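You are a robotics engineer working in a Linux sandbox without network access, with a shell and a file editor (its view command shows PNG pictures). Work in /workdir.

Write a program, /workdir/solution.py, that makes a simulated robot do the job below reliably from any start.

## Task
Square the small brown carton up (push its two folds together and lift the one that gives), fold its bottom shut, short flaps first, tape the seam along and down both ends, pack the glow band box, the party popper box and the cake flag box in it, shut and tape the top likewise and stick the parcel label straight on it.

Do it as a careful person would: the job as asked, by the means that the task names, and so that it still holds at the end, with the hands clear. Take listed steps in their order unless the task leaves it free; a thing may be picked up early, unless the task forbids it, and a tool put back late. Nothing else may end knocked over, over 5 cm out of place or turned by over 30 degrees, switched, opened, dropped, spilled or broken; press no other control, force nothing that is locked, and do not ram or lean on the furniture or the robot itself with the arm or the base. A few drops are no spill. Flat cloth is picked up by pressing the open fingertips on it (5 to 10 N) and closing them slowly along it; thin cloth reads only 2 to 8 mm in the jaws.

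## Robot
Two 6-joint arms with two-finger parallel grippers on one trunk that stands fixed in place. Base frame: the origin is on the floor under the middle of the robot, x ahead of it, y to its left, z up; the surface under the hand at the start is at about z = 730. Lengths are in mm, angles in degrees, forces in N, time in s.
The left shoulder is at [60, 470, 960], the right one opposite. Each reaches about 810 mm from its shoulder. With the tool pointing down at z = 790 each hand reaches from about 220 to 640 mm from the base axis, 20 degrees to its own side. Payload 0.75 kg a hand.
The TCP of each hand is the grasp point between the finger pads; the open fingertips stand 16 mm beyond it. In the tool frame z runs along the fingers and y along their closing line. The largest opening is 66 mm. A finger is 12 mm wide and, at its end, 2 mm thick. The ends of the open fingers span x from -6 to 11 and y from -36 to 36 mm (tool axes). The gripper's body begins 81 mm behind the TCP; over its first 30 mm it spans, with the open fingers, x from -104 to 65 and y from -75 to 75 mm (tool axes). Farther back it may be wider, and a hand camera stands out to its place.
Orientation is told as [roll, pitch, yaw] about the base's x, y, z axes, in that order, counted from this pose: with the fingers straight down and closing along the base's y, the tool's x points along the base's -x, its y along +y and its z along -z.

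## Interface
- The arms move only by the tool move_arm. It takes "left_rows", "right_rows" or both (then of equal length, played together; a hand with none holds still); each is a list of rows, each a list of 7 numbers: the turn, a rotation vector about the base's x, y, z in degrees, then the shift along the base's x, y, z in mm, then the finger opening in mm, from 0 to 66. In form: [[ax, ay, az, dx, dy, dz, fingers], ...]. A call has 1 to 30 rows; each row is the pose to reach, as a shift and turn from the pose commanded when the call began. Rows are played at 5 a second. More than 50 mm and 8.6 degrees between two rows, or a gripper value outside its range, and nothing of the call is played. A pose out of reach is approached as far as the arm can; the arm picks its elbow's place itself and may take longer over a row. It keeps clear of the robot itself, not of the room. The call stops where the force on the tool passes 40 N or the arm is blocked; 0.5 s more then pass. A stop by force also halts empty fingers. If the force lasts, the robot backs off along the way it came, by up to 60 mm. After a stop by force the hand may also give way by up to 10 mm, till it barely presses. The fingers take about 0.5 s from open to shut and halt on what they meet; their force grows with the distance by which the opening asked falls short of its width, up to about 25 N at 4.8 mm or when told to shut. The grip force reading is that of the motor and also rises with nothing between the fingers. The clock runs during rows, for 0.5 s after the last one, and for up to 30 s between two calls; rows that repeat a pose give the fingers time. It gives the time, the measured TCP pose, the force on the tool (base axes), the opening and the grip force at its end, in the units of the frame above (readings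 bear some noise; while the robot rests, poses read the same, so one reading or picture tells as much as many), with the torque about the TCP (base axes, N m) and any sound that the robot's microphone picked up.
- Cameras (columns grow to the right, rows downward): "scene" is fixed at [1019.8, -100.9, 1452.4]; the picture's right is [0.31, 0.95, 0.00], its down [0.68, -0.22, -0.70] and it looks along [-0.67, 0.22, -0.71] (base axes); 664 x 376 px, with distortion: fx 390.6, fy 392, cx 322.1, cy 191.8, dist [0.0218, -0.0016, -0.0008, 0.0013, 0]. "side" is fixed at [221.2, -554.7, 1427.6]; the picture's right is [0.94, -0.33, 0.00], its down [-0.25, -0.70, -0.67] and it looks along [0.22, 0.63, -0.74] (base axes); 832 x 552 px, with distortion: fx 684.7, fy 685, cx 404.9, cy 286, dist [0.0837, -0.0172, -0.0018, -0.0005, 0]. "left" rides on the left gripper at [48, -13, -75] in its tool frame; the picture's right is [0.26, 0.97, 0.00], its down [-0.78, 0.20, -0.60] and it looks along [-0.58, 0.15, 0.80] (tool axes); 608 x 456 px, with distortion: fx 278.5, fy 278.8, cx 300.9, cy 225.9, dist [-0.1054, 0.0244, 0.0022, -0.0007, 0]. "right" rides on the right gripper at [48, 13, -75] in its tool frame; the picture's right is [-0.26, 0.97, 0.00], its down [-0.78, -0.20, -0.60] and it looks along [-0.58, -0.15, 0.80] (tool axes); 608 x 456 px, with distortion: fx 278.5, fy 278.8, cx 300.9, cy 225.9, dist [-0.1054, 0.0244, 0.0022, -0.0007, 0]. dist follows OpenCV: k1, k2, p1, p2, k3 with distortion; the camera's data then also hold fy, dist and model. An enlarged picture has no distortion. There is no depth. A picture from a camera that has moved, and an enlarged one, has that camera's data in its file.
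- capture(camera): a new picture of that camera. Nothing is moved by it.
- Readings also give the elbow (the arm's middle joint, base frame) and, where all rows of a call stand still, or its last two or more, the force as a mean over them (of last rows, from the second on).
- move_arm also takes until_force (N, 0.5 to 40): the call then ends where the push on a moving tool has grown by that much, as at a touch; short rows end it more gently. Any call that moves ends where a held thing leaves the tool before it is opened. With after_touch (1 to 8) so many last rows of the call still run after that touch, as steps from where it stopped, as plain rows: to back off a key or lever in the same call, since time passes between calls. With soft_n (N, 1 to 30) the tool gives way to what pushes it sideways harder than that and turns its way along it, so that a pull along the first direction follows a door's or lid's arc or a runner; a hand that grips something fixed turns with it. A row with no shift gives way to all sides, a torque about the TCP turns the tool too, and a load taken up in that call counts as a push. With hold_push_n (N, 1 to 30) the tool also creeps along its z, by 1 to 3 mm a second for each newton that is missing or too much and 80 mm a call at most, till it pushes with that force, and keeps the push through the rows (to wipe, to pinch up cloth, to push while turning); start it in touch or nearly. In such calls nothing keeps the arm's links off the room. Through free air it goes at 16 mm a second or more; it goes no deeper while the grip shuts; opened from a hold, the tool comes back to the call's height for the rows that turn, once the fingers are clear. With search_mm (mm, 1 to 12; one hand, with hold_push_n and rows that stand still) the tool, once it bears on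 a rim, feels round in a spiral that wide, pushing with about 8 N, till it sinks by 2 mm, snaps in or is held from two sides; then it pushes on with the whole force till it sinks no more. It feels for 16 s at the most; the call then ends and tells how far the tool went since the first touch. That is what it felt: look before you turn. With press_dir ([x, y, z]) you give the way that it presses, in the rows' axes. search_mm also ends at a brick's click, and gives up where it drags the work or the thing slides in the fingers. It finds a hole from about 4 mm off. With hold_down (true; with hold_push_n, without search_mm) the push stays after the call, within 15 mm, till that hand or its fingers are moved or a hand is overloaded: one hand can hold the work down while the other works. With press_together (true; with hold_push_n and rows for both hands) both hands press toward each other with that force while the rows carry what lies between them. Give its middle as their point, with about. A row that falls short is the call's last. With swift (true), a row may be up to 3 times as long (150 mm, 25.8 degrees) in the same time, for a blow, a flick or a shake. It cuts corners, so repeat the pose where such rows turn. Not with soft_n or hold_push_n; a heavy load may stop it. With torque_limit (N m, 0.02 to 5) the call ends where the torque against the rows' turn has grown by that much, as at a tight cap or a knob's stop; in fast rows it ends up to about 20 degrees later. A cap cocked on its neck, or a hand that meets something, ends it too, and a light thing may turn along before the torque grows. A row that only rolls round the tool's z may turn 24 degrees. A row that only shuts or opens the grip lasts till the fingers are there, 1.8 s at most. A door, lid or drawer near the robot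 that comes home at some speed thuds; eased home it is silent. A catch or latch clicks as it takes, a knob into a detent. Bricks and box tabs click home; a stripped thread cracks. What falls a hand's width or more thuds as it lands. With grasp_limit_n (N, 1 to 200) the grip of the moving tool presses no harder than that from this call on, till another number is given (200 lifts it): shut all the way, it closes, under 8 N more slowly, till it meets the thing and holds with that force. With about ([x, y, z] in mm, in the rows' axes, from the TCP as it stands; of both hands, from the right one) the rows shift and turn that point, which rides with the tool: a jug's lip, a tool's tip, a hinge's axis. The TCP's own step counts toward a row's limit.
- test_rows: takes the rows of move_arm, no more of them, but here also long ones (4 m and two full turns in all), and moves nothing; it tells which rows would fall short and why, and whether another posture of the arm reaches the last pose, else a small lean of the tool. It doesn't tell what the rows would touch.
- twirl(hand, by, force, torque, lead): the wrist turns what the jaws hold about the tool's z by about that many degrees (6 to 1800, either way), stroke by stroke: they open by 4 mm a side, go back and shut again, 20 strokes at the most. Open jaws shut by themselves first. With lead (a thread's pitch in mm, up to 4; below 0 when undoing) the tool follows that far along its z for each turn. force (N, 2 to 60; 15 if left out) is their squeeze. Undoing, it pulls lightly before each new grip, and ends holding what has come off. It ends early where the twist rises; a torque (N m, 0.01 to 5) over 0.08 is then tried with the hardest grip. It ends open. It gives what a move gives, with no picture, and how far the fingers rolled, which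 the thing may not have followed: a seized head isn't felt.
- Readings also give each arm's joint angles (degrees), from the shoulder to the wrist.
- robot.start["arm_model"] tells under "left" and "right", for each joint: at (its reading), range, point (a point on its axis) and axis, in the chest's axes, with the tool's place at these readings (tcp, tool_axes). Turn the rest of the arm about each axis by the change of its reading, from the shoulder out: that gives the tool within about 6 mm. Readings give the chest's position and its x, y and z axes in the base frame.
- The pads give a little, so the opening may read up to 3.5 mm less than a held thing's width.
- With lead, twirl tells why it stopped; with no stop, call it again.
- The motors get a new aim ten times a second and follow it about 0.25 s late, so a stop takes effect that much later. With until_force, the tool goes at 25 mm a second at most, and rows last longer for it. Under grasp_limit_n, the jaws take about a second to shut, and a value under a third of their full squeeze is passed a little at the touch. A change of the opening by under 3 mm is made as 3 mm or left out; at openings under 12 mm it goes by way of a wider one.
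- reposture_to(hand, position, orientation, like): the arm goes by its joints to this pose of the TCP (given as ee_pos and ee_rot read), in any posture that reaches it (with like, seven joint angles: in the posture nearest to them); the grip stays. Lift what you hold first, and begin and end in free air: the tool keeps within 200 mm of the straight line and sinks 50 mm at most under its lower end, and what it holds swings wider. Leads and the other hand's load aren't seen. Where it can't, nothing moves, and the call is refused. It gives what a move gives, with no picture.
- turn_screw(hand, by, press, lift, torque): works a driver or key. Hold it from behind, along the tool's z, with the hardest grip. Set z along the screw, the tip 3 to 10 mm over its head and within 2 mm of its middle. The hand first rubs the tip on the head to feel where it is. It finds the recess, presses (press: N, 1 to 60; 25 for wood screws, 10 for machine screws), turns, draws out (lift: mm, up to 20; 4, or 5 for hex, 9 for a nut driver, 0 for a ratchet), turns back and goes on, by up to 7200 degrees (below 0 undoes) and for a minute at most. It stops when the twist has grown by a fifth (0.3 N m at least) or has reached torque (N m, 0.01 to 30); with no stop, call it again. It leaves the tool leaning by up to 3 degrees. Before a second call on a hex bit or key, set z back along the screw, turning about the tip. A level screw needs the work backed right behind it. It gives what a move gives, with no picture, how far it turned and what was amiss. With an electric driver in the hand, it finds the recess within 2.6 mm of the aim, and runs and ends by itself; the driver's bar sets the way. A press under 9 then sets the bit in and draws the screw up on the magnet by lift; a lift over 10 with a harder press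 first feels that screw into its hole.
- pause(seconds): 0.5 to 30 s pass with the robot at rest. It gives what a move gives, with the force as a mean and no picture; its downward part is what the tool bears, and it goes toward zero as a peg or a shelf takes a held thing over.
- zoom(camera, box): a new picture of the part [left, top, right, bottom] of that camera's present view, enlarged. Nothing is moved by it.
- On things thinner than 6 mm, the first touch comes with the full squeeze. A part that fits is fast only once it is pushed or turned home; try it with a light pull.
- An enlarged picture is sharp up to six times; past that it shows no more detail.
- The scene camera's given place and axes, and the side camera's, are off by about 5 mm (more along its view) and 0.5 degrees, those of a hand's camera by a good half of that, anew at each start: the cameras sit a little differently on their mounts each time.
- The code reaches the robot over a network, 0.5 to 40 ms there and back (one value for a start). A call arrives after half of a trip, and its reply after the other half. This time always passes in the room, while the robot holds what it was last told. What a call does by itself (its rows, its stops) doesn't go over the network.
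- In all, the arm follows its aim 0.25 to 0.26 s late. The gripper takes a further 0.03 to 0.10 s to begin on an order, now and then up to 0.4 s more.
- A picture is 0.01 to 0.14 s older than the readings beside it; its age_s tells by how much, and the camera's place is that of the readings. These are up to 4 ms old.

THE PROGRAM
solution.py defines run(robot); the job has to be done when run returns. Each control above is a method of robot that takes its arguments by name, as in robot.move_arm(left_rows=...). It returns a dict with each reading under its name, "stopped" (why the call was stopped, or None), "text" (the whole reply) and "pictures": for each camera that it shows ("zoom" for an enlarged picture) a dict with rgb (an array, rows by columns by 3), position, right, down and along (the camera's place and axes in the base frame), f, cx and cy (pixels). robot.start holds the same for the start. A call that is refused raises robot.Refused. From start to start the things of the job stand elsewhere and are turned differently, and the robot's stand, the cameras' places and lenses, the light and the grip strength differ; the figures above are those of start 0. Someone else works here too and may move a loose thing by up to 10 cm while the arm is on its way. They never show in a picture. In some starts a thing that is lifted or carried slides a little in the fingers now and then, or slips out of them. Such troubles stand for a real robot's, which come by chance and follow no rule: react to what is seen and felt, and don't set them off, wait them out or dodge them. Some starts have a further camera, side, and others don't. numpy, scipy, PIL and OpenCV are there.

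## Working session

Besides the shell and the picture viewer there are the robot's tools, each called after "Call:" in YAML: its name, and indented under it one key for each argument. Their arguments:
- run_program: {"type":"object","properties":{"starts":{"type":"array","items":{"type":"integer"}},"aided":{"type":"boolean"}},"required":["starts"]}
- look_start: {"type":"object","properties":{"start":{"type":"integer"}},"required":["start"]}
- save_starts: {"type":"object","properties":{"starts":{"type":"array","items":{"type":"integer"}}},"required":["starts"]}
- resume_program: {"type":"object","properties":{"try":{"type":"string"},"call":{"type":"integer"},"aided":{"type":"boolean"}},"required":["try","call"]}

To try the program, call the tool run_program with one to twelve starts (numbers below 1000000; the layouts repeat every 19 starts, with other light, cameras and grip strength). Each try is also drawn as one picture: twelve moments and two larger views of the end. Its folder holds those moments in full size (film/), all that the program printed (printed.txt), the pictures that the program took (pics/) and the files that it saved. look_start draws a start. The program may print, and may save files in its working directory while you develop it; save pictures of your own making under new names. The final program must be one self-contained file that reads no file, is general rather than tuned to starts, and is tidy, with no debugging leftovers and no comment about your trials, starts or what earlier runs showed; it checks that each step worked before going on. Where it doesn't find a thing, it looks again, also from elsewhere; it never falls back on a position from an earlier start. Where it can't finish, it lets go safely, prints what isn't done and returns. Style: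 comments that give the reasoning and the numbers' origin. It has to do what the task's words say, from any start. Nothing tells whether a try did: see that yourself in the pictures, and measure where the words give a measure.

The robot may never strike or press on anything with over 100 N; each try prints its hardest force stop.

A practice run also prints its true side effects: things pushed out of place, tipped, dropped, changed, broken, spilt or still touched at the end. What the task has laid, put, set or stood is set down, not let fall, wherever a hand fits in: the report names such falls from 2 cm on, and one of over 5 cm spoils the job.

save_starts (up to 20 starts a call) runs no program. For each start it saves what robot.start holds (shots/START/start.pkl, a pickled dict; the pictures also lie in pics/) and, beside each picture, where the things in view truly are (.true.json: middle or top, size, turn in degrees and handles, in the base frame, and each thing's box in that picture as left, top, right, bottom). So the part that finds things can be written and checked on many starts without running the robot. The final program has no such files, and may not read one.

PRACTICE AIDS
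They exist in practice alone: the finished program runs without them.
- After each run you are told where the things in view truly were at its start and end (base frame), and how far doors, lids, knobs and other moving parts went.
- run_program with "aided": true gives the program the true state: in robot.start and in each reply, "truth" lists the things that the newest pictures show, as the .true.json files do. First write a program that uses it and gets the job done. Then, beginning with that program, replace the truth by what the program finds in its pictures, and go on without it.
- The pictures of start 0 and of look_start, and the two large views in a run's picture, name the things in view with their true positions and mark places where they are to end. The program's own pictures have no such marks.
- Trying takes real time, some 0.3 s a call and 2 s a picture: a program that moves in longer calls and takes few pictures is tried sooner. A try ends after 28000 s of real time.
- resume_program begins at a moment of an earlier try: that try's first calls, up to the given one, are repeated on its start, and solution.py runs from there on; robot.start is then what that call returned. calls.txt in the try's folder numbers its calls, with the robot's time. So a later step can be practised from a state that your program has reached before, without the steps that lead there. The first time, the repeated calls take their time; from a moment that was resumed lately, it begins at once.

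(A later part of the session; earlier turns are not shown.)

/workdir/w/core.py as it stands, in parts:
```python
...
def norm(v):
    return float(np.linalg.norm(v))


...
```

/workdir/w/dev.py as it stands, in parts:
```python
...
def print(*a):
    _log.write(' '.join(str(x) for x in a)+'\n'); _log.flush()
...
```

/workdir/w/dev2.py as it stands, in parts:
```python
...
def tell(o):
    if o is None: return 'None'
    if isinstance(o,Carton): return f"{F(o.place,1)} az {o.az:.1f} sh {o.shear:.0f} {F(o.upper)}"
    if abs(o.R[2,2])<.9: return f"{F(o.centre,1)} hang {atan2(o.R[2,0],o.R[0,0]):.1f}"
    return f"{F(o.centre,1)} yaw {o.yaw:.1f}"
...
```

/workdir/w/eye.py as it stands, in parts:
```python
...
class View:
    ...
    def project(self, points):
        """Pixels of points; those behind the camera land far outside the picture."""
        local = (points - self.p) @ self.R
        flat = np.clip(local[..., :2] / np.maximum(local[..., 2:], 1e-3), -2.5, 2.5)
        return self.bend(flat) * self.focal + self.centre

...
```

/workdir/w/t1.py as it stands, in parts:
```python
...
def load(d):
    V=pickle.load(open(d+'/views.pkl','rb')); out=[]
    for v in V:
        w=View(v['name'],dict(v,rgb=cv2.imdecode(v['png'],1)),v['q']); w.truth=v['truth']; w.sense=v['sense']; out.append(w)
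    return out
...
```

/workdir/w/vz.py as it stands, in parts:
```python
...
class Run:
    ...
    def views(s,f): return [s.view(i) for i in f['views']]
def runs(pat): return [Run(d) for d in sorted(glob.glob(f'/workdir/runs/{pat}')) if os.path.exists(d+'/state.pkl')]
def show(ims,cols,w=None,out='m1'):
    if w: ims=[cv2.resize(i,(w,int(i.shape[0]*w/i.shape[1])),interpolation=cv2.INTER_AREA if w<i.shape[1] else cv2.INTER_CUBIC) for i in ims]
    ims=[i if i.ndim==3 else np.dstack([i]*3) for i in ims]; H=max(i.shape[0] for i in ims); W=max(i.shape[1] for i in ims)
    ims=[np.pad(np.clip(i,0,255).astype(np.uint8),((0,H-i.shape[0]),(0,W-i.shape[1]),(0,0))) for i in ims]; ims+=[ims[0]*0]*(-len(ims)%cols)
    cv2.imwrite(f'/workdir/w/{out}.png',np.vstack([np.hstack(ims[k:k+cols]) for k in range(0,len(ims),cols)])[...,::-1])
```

```bash
cd /workdir/w; sed -n 380,729p job.py; cat t3.py
```

```text
            self.approach(at(start.c, line, half + 15, 0, 40))
            self.move([at(start.c, line, half + 12)], step=20)
            self.move([at(start.c, line, half, 7)], step=6)
            self.move([at(start.c + k * (end - start.c), line + k * part, half, 7) for k in np.linspace(0, 1, 10)], step=20, twist=5)
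            self.move([at(end, line + part, half), at(end, line + part, half + 10), at(end, line + part, half + 8, 0, 40)], step=12)
            self.see_carton(place=end, az=start.az + part)
            by -= self.carton.az - start.az
            if abs(by) < 5 and norm(self.carton.place - place[:2]) < 20:
                self.note('carton', self.carton.but(az=self.carton.az % 180))
                return
        raise Trouble('the carton does not turn')

    def turn_round(self):
        self.shove(SPOT, 264 - self.carton.az)

    # ------------------------------------------------------------ flaps

    def fold_short(self):
        carton, u = self.carton, self.carton.u
        deepest = 130 if carton.lower else 135

        def at(angle, reach, tilt, out=0., up=0.):
            stop = {}
            for h, s in SIDE.items():
                place = carton.c + s * u * (111.7 + out - reach * sin(angle) + 1.75 * cos(angle)) \
                    + Z * (46.2 + up + reach * cos(angle) + 1.75 * sin(angle))
                stop[h] = (*tip(place, tool(-s * sin(tilt) * u - cos(tilt) * Z, u), (0, -s * 35, 16)), 66)
            return stop

        self.approach(at(0, 55, 15, 25, 50))
        self.move([at(0, 55, 15, 15)])
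        self.settle(*HANDS)
        self.move([at(a, np.interp(a, [0, 60], [55, 38]), np.interp(a, [60, 135], [15, 22]))
                   for a in [*range(0, 121, 15), deepest]] + [at(deepest, 38, 22)] * 5, step=8)
        self.move([at(a, 38, 20) for a in (120, 100, 80, 60)] + [at(30, 70, 15, 20, 60)], step=15)
        self.see_carton(upper=(62, carton.upper[1], 62, carton.upper[3]))

    def shut(self):
        def edge(h, inward, up=0., out=0., force=0., folded=0., flap_force=0., over=None):
            across, R, outer = flap_hand(h, carton.az, 56, folded)
            normal, hinge = across * cos(folded) + Z * sin(folded), carton.c + 50.3 * Z + 76.7 * across
            place = hinge + SIDE[h] * (110 + out) * carton.u + (up - 1) * Z - inward * across
            opening = 66 if over is None else min(66, (hinge - place) @ normal - 10.25 - over)
            contact = vec(15.2, -outer * (opening / 2 + 12), -17)
            push = wrench(-force * Z, R @ contact) + wrench(-flap_force * normal, R @ vec(0, outer * opening / 2, 0))
            return {h: (*tip(place, R, contact), opening, push)}

        def both(*where, **how):
            return {**edge('left', *where, **how), **edge('right', *where, **how)}

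        def withdraw(h):
            (p, R), opening = self.goal(h), self.grip[h]
            self.move([{h: (p + 5 * Z, R, opening + 12, 0 * Z)}, {h: (p + 8 * Z - 65 * R[:, 2], R, opening + 16)}], step=10)
            self.shift(h, 60 * Z)

        def near(angle, force=0., up=0.):
            across, R, _ = flap_hand('right', carton.az, 22, (angle - 90) * .6)
            normal = across * cos(angle) + Z * sin(angle)
            place = carton.c - 35 * carton.u + across * (76.7 - 52 * sin(angle)) + Z * (50.3 + 52 * cos(angle) + up)
            return {'right': (*tip(place + 1.75 * normal, R, (7, 0, 16)), 0, -force * unit(normal + Z))}

        def far(angle, force=0., out=0., up=0.):
            across, R, outer = flap_hand('left', carton.az, 35, 0, far=True)
            normal, reach = across * cos(angle) + Z * sin(angle), np.interp(angle, [0, 90], [55, 43])
            place = carton.c + 80 * carton.u + across * (76.7 - reach * sin(angle)) + Z * (50.3 + reach * cos(angle) + up)
            return {'left': (*tip(place + (1.75 + out) * normal, R, (7, outer * 33, 16)), 66, -force * normal)}

        carton = self.carton
        self.approach(both(54, 46, 50))
        self.move([both(54, 46, 3), both(74, 44)], step=15)
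        self.settle(*HANDS)
        self.move([both(74, 10, force=3), both(74, 0, force=7), both(74, 0, force=13)], step=6)
        self.move([both(74, force=13, folded=a, flap_force=np.interp(a, [0, 40], [1, 3]), over=np.interp(a, [0, 40, 62], [0, 5, 10]))
                   for a in (10, 20, 30, 40, 50, 56, 62)], step=6, twist=4)
        withdraw('right')
        self.see_carton(['right'], upper=(88, carton.upper[1], 86, 60))
        carton = self.carton
        self.approach(near(55, up=50))
        self.move([near(55, up=10)], step=25)
        self.move([near(60, 3), near(72, 7)], step=5)
        withdraw('left')
        self.move([near(80, 10), near(90, 20)], step=5)
        self.note('carton', carton.but(upper=(90, carton.upper[1], 90, 90)))
        self.approach(far(-10, 0, 20, 50))
        self.move([far(-10, 0, 15)], step=25)
        self.move([far(a, np.interp(a, [0, 40, 90], [1, 6, 14])) for a in range(0, 91, 10)], step=6)
        self.move([hold_stop(carton, 0, 20, 35), near(90), near(90, up=20)], step=8)
        self.shift('right', 70 * Z - 70 * carton.u)
        self.move([hold_stop(carton, 0, 20)])
        self.see_carton(['right'], upper=(90, 90, 90, 90))

    # ------------------------------------------------------------ tape

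    def wind(self, tool_down_to):
        """Turn the wrist with the gun hanging under the upright tool, where its weight keeps it on its stop."""
        q = solve('right', vec(370, -400, 1030), DOWN)
        for roll in (self.aim['right'][5], tool_down_to):
            self.travel({'right': np.r_[q[:5], roll]})

    def take_gun(self):
        h = 'right'
        for attempt in range(5):
            before = self.things['tape gun']
            gun = self.see('tape gun', h, before.yaw)
            if self.gun_home is None or attempt == 0 and norm(gun.centre - before.centre) > 35:
                self.gun_home = gun
            gun = reachable_gun(gun)
            p, R = gun_grasp(gun)
            self.approach({h: (p + 70 * Z, R, 66)})
            if not self.still_there('tape gun', h):
                continue
            self.move([{h: (p + 35 * Z, R, 50)}, {h: (p,)}], step=12)
            self.settle(h)
            self.move([{h: (p, R, 0)}] * 3, grasp_limit_n=200)
            if 17 < self.width(h) < 27:
                self.held_gun = Gun.held(48.5, 49, 41)
                self.load[h], self.room['tape gun'] = self.held_gun.balls(), []
                try:
                    self.move([{h: (gun_grasp(gun, a)[0] + 10 * Z,)} for a in (10, 20, 30, 40, 55, 70)], step=12)
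                    self.shift(h, 50 * Z - 40 * unit((p - shoulder(h)) * (X + Y)))
                    if self.width(h) > 17:
                        return
                except Dropped:
                    pass
                self.load[h] = None
                self.note('tape gun', gun)
            self.move([{h: (None, None, 50)}] * 3)
            self.shift(h, 70 * Z)
        raise Trouble('the tape gun can not be picked up')

    def put_gun(self):
        h, gun = 'right', reachable_gun(self.gun_home)
        p, R = gun_grasp(gun, 55)
        self.wind(solve(h, p, R)[5])
        self.approach({h: (p + 60 * Z, R, 0)})
        self.move([{h: (p + 25 * Z,)}] + [{h: (gun_grasp(gun, a)[0],)} for a in range(50, -1, -10)], step=11)
        self.settle(h)
        self.move([{h: (None, None, 50)}] * 3)
        self.load[h] = None
        self.shift(h, 90 * Z)
        self.note('tape gun', gun)

    def tape_half(self):
        if not self.push['left'].any():
            self.approach(hold_stop(self.carton, 40))
            self.move([hold_stop(self.carton, 12), hold_stop(self.carton, 0, 5), hold_stop(self.carton, 0, 20)], step=6)
        self.take_gun()
        for _ in range(3):
            if self.strip():
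                break
        self.put_gun()
        self.go('left', self.goal('left')[0] + 3 * Z, push=0 * Z, step=6)
        self.shift('left', 60 * Z)
        self.see_carton()

    def strip(self):
        h, carton, u = 'right', self.carton, self.carton.u
        top, edge = carton.c + 64.5 * Z, carton.c + 52.5 * Z - 113.5 * u

        def at(roller, slope, force=0 * Z, az=carton.az):
            return gun_stop(self.held_gun, roller, az + 180, slope, force)

        ready = at(top - 90 * u + 30 * Z, 15)
        if self.aim[h][5] < 60:
            self.wind(solve(h, *ready[h][:2])[5])
        self.approach(ready)
        self.move([ready])
        self.held_gun = fit_held_gun([self.picture(k) for k in HANDS], self.pose(h), self.held_gun) or self.held_gun
        self.move([at(top + 15 * u + 20 * Z, 15)], step=25)
        self.settle(h)
        self.heard = []
        self.move([at(top + 15 * u, 15), at(top + 15 * u - 22 * Z, 15, -7 * Z)], step=4)
        self.move([at(top - 104 * u - 22 * Z, 15, -7 * Z)], step=6)
        stuck = self.heard.count('rip') >= 2 and 'snap' not in self.heard
        self.move([at(top - 112 * u - 10 * Z, 15, -6 * Z), at(edge - 25 * u + 5 * Z, 12), at(edge - 25 * u - 14 * Z, 5)], step=4, twist=3)
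        wall = edge - 12 * u
        for _ in range(5):
            self.move([at(wall - 14 * Z, 5, 8 * u)], step=3)
            p, R = self.pose(h)
            off = (p + R @ self.held_gun.at(Gun.ROLLER) - wall) @ u
            wall = wall + off * u
            if abs(off) < 1.5:
                break
        self.move([at(wall - 56 * Z, 5, 8 * u)], step=4)
        away = min(carton.az, 84)
        self.move([at(wall - 20 * u - 56 * Z, 5), at(wall - 110 * u - 20 * Z, 10, az=away)], step=8)
        self.shift(h, 40 * u + 90 * Z)
        return stuck

    # ------------------------------------------------------------ packing

    def spread(self):
        carton = self.carton

        def at(out, z):
            return {h: (*tip(carton.c + s * out * carton.v + z * Z, lean(carton.az + 90 + 90 * s, 30), (2, 0, 16)), 0)
                    for h, s in SIDE.items()}

        self.approach(at(58, 155))
        self.move([at(60, 100)], step=15)
        self.move([at(75, 100), at(100, 98), at(100, 98), at(100, 98)], step=6)
        self.move([at(60, 100), at(60, 155)], step=15)
        self.see_carton(upper=(0, -8, 0, -8))

    def pack(self, name):
        h, along, across, tilt, pitch, ahead = self.PACKING[name]
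        (length, width, height), carton = BOXES[name], self.carton
        inside = turn(-tilt * carton.u) @ lean(carton.az + 90 + 90 * SIDE[h], pitch)
        roll = solve(h, carton.c + along * carton.u + 100 * Z, inside)[5]

        def facing(box):
            options = [(solve(h, box.centre + 20 * Z, lean(az, pitch)), az) for az in (box.yaw, box.yaw + 180)]
            return min(options, key=lambda o: 999 if comfort(h, o[0]) < 0 else abs(o[0][5] - roll))[1]

        for _ in range(5):
            box = self.see(name, h, facing(self.things[name]) + 180)
            R = lean(facing(box), pitch)
            p = box.centre + (height / 2 - 1) * Z - ahead * heading(facing(box))
            middle = (box.centre - p) @ R
            self.approach({h: (p + 50 * Z, R, 66)})
            if not self.still_there(name, h):
                continue
            self.go(h, p + 28 * Z, g=min(66, width + 20))
            self.settle(h)
            self.go(h, p, step=8)
            self.go(h, g=0, grasp_limit_n=12)
            self.go(h)
            if abs(self.width(h) - width) < 6:
                self.load[h] = moved(np.array(lattice(np.linspace(-1, 1, 7) * (length / 2 - 20), [0], [0], 27), float),
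                                     middle, R.T @ box.R)
                self.room[name] = []
                try:
                    self.go(h, p + 170 * Z, step=20)
                    if self.width(h) > width - 8:
                        break
                except Dropped:
                    pass
                self.load[h] = None
                self.note(name, box)
            self.move([{h: (None, None, 66)}] * 3)
            self.shift(h, 60 * Z)
        else:
            raise Trouble(f'the {name} can not be picked up')

        floor = TABLE + 9 + width / 2 * abs(sin(tilt)) + height / 2 * cos(tilt)
        clear = np.clip(along, length / 2 - 95, 95 - length / 2)

        def at(shift, up, opening=0):
            return {h: (*tip(vec(*carton.place, floor + up) + shift * carton.u + across * carton.v, inside, middle), opening)}

        self.approach(at(clear, 185))
        self.picture(OTHER[h])
        self.move([at(clear, 55)], step=15)
        self.move([at(along, 50), at(along, 0)], step=8)
        self.move([at(along, 0, width + 8)] * 3)
        self.load[h] = None
        self.move([at(along, 25, width + 8), at(clear, 35, width + 8), at(clear, 185, width + 8)], step=12, grasp_limit_n=200)
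        self.see_carton(steep=True)

    # ------------------------------------------------------------ label

    def label_places(self, carton):
        """The free edge's place and the label's direction for a label lengthwise on either long flap."""
        for side in (1, -1):
            for az in (carton.az + 180, carton.az):
                for shift in (0, 15):
                    yield carton.c + 52.5 * Z + side * 35 * carton.v - (57 + shift) * heading(az), az

    def laying_room(self, carton, edge, az, grasp, flipped):
        way = [label_stop(edge, az, grasp, along, up, 0, 18) for along, up in (self.LAY[0], self.LAY[-1])]
        way.append(label_stop(edge, az, grasp, 14, 8, 10, 18, back=35))
        if any(q is None or q[4] < 14 for q in (solve('left', *stop['left'][:2]) for stop in way)):
            return -99
        dabs = [{**way[1], **dab_stop(edge + reach * heading(az), 0)} for reach in (62, 97)]
        return min(self.ease(way + dabs, flipped, ('carton',)), self.ease(way, flipped, blocks=carton.blocks(), fingers=False) + 10)

    def laying(self, carton, grasp):
        """The room, the wrist's side, the free edge's place and the label's direction for the best way to lay it."""
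        options = [(min(15, self.laying_room(carton, *place, grasp, flipped)), flipped, *place)
                   for place in self.label_places(carton) for flipped in (['left'], [])]
        return max(options, key=lambda option: option[0])

    def label_plan(self, label):
        edge, plans = label.at((-57, 0, 0)), []
        cartons = [self.carton] + [self.carton.but(place=(x, 10), az=az) for x in (380, 410) for az in (50, 70, 90, 110)]
        for grasp in itertools.product((0, 15, -15, 30, -30, 45, -45, 60, -60, 70, -70), (90, -90)):
            way = [label_stop(edge, label.yaw, grasp, -20, up) for up in (60, 6)]
            way += [label_stop(edge, label.yaw, grasp, *stop) for stop in self.PEEL]
            room, flipped = max((min(self.ease(way, flipped, ('label feeder',)), 15), flipped) for flipped in (['left'], []))
            if room > 3 and min(solve('left', *stop['left'][:2])[4] for stop in way) > 14:
                for carton in cartons:
                    cost = abs(grasp[0]) / 15 + (carton is not self.carton) * (3 + abs(carton.az - self.carton.az) / 30)
                    plans.append((min(room, self.laying(carton, grasp)[0]) - cost, grasp, flipped, carton))
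                if max(plan[0] for plan in plans) > 8:
                    break
        if not plans:
            raise Trouble('the label is out of reach')
        return max(plans, key=lambda plan: plan[0])[1:]

    def label(self):
        h = 'left'
        label = self.things['label feeder']
        label = self.see('label feeder', h, 90).label()
        grasp, flipped, carton = self.label_plan(label)
        if carton is not self.carton:
            self.shove(carton.place, carton.az - self.carton.az)
        edge = label.at((-57, 0, 0))
        self.approach(label_stop(edge, label.yaw, grasp, -20, 60), flipped)
        self.move([label_stop(edge, label.yaw, grasp, -20, 6), label_stop(edge, label.yaw, grasp, -10, 6)], step=10)
        self.settle(h)
        self.picture(h)
        self.move([label_stop(edge, label.yaw, grasp, *self.PEEL[0])], step=6)
        self.move([label_stop(edge, label.yaw, grasp, *self.PEEL[0], 0)] * 4)
        self.move([label_stop(edge, label.yaw, grasp, *stop, 0) for stop in self.PEEL], step=6)
        p, R = self.goal(h)
        droop = [p + (reach + 10) * heading(label.yaw) - reach * .65 * Z + side * heading(label.yaw + 90)
                 for reach in (30, 60, 90) for side in (-20, 20)]
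        self.load[h] = np.c_[(np.array(droop) - p) @ R, np.full(6, 22)]
        self.picture(h)

        _, flipped, edge, az = self.laying(self.carton, grasp)
        ahead = heading(az)

        def at(along, up, opening=0, back=0.):
            return label_stop(edge, az, grasp, along, up, opening, 18, back)

        def dab(reach):
            self.move([dab_stop(edge + reach * ahead, up, force) for up, force in ((12, 0), (0, 3), (0, 8), (12, 0))], step=6)

        self.approach(at(*self.LAY[0]), flipped)
        self.move([at(*self.LAY[1])], step=10)
        self.settle(h)
        self.picture(h)
        self.watch({'right': self.station('right', edge + 57 * ahead, 300, -90, 35)})
        self.move([at(*stop) for stop in self.LAY[2:]], step=4)
        self.approach(dab_stop(edge + 97 * ahead, 50))
        dab(97)
        dab(62)
        self.move([at(14, 8, 10)] * 3 + [at(14, 8, 10, 35)], step=4)
        self.load[h] = None
        self.move([at(14, 50, 10, 90)], step=15)
        dab(17)
        self.move([dab_stop(edge + 17 * ahead, 70)])
        self.see_carton(steep=True)


def run(robot):
    packer = Packer(robot)
    for name, step in packer.steps():
        step()
exec(open('/workdir/w/vz.py').read())
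xs,ys=np.meshgrid(np.arange(800,150,-2.),np.arange(760,-700,-2.),indexing='ij'); ims=[]
for r in runs('079*')[1:]+runs('078*22'):
    V=r.views(r.fits[0]); L=[]; M=[]
    for v in V:
        P=np.dstack([xs,ys,np.full_like(xs,735)]); px=v.project(P).astype(np.float32); d=np.linalg.norm(P-v.p,axis=2)
        M.append(cv2.remap(v.free,px[...,0],px[...,1],0)*((v.p[2]-735)/d>.4)); L.append(cv2.remap(v.rgb,px[...,0],px[...,1],1))
    L=np.array(L,np.float32); M=np.array(M)>0; L[~M]=np.nan
    import warnings; warnings.simplefilter('ignore'); ims.append(np.nan_to_num(np.nanmedian(L,0)))
ims.append(np.clip(M.sum(0)*25,0,255)); show(ims,2)
```

```bash
cd /workdir/w; cat > t4.py <<'E'
exec(open('/workdir/w/vz.py').read())
ims=[]
r=runs('079*24')[0]
for f in r.fits: print(f['kind'],f.get('name'),f['views'] if len(f['views'])<9 else '...',tell(f['guess']) if 'guess' in f else '', '|', tell(f['true']) if f['kind']!='find_things' else '')
for f in r.fits[1:]:
    for v in r.views(f)[-2:]: ims.append(v.rgb)
show(ims[:16],4,480)
E
python3 t4.py
```

```text
find_things None ...  | 
fit_carton  [27, 28] [336.4,11.6] az 105.0 sh 2 [0,0,0,0] | [336.4,11.6] az 105.0 sh 2 [0,0,0,0]
fit_carton  [29, 30] [388,30] az 69.0 sh 2 [0,0,0,0] | [388.1,31] az 69.0 sh 2 [0,0,0,0]
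fit_carton  [31, 32] [379.2,7.6] az 69.0 sh 88 [0,0,0,0] | [371.7,2.3] az 69.0 sh 83 [0,0,0,0]
fit_carton  [33, 34] [335,0] az 81.0 sh 90 [0,0,0,0] | [339.8,-0] az 80.0 sh 91 [-0,0,-0,1]
fit_carton  [35, 36] [339.8,-0] az 80.0 sh 91 [62,0,62,1] | [339.2,0.7] az 80.0 sh 88 [69,0,68,1]
fit_carton  [37, 38] [339.2,0.7] az 80.0 sh 88 [88,0,86,60] | [376.9,-5.7] az 80.0 sh 87 [89,0,86,55]
fit_carton  [39, 40] [376.9,-5.7] az 80.0 sh 87 [90,90,90,90] | [376.2,-2.1] az 81.0 sh 88 [90,90,90,90]
fit_thing tape gun [41] [391,-347,768] yaw 1.0 | None
fit_thing tape gun [41, 42] [391,-347,768] yaw 1.0 | None
fit_thing tape gun [41, 42, 43] [391,-347,768] yaw 1.0 | None
```

View /workdir/w/m1.png

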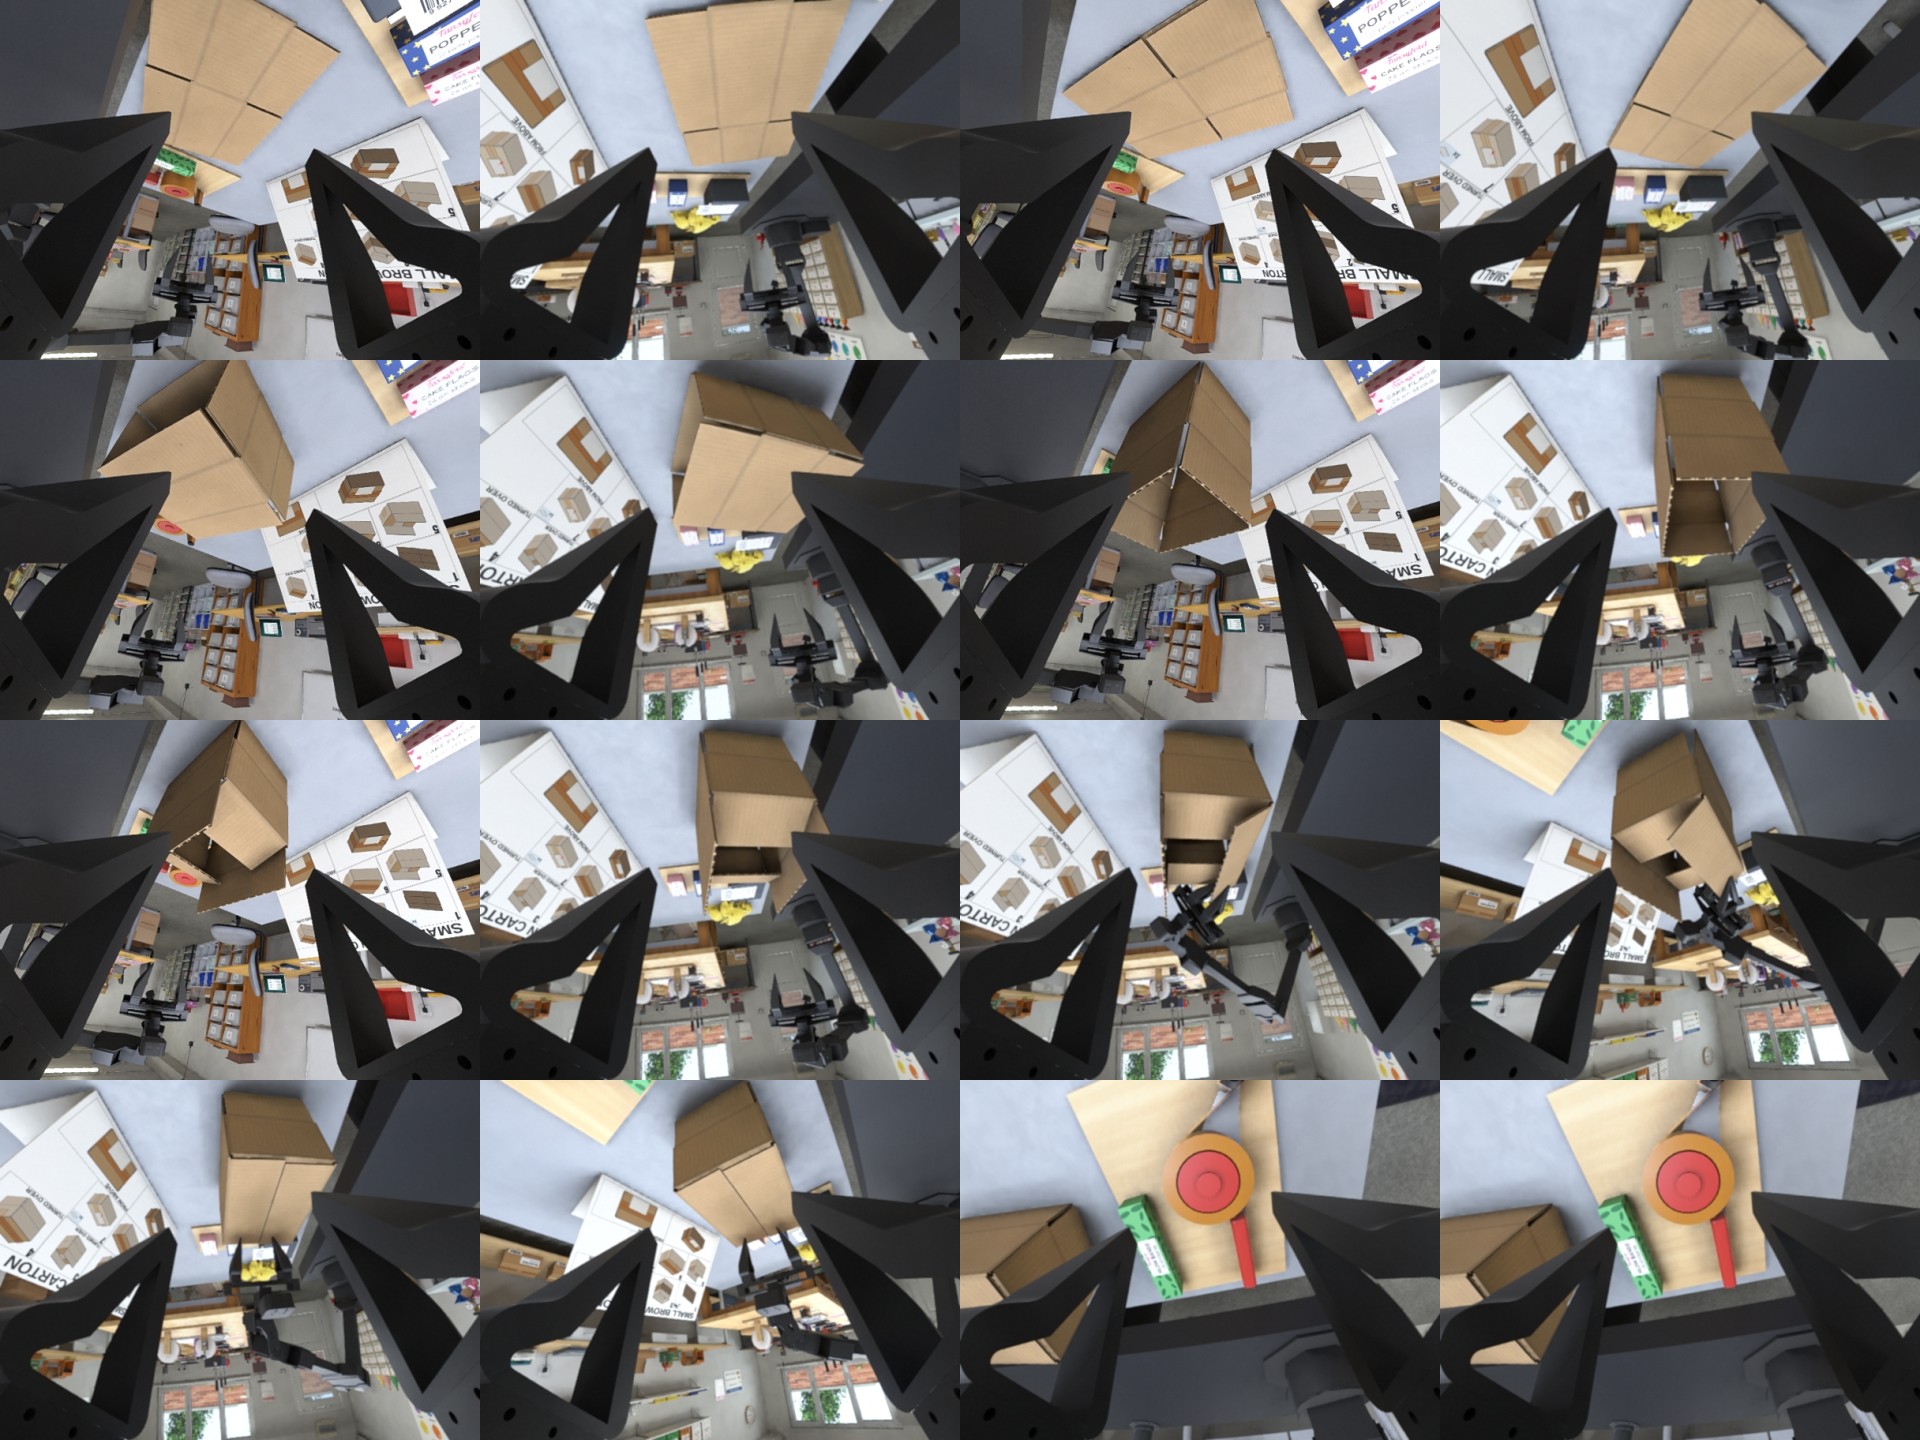

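```bash
cd /workdir; python3 - <<'E'
import json,glob
for s in range(19):
    T={}
    for f in glob.glob(f'shots/{s}/pics/*.true.json'):
        d=json.load(open(f)); d=d if isinstance(d,list) else d.get('things',d)
        for t in d: T[t['name']]=t
    if s==0: print(list(T))
    print(s,[(k[:14],[round(x) for x in t['centre']],[round(x) for x in t.get('size',[])],t.get('yaw')) for k,t in T.items() if not any(w in k for w in('carton','box','gun','board','parcel label'))])
E
cd w; cat > t5.py <<'E'
exec(open('/workdir/w/vz.py').read())
ims=[]
for r in runs('079*')+runs('078*')[1:3]:
    V=r.views(r.fits[0]); T=r.fits[0]['true']
    for name in('label feeder','party popper box','tape gun'):
        c=T[name].centre; best=sorted([v for v in V if 60<v.project(c)[0]<540 and 50<v.project(c)[1]<400 and v.free[tuple(np.int32(v.project(c))[::-1])]],key=lambda v:norm(v.p-c))
        for v in best[:2][::-1][:1 if name!='label feeder' else 2]:
            x,y=np.int32(v.project(c)); im=np.pad(v.rgb,((120,120),(120,120),(0,0))); ims.append(im[y:y+240,x:x+240])
show(ims,8,240)
E
python3 t5.py
```

```text
['small brown carton', 'glow band box', 'small brown carton inside', 'party popper box', 'cake flag box', 'parcel label', 'small brown carton back wall', 'small brown carton right wall', 'small brown carton back bottom flap', 'small brown carton back top flap', 'small brown carton right bottom flap', 'small brown carton right top flap', 'order board', 'label feeder', 'yellow birthday t-shirt', 'small brown carton front bottom flap']
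0 [('label feeder', [579, 354, 776], [120, 118, 75], -93.0), ('yellow birthda', [400, 619, 758], [], None)]
1 [('label feeder', [562, 359, 776], [120, 118, 75], -88.0), ('yellow birthda', [400, 619, 758], [], None)]
2 [('label feeder', [531, 372, 776], [120, 118, 75], -92.0)]
3 [('label feeder', [533, 331, 776], [120, 118, 75], -99.0)]
4 [('label feeder', [459, 337, 776], [120, 118, 75], -105.0)]
5 [('label feeder', [307, 338, 776], [120, 118, 75], 88.0)]
6 [('label feeder', [333, 324, 776], [120, 118, 75], 90.0)]
7 []
8 [('label feeder', [501, 335, 776], [120, 118, 75], -90.0), ('yellow birthda', [350, 619, 758], [], None)]
9 [('label feeder', [331, 379, 776], [120, 118, 75], 80.0)]
10 [('label feeder', [461, 332, 776], [120, 118, 75], -86.0)]
11 [('label feeder', [563, 326, 776], [120, 118, 75], -86.0)]
12 [('label feeder', [525, 338, 776], [120, 118, 75], -100.0)]
13 [('label feeder', [555, 357, 776], [120, 118, 75], -82.0)]
14 [('label feeder', [499, 345, 776], [120, 118, 75], -102.0)]
15 [('label feeder', [502, 350, 776], [120, 118, 75], -95.0)]
16 [('label feeder', [329, 329, 776], [120, 118, 75], 84.0)]
17 [('label feeder', [509, 374, 776], [120, 118, 75], -84.0), ('yellow birthda', [350, 619, 758], [], None)]
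18 [('label feeder', [579, 387, 776], [120, 118, 75], -81.0), ('yellow birthda', [400, 619, 758], [], None)]
```

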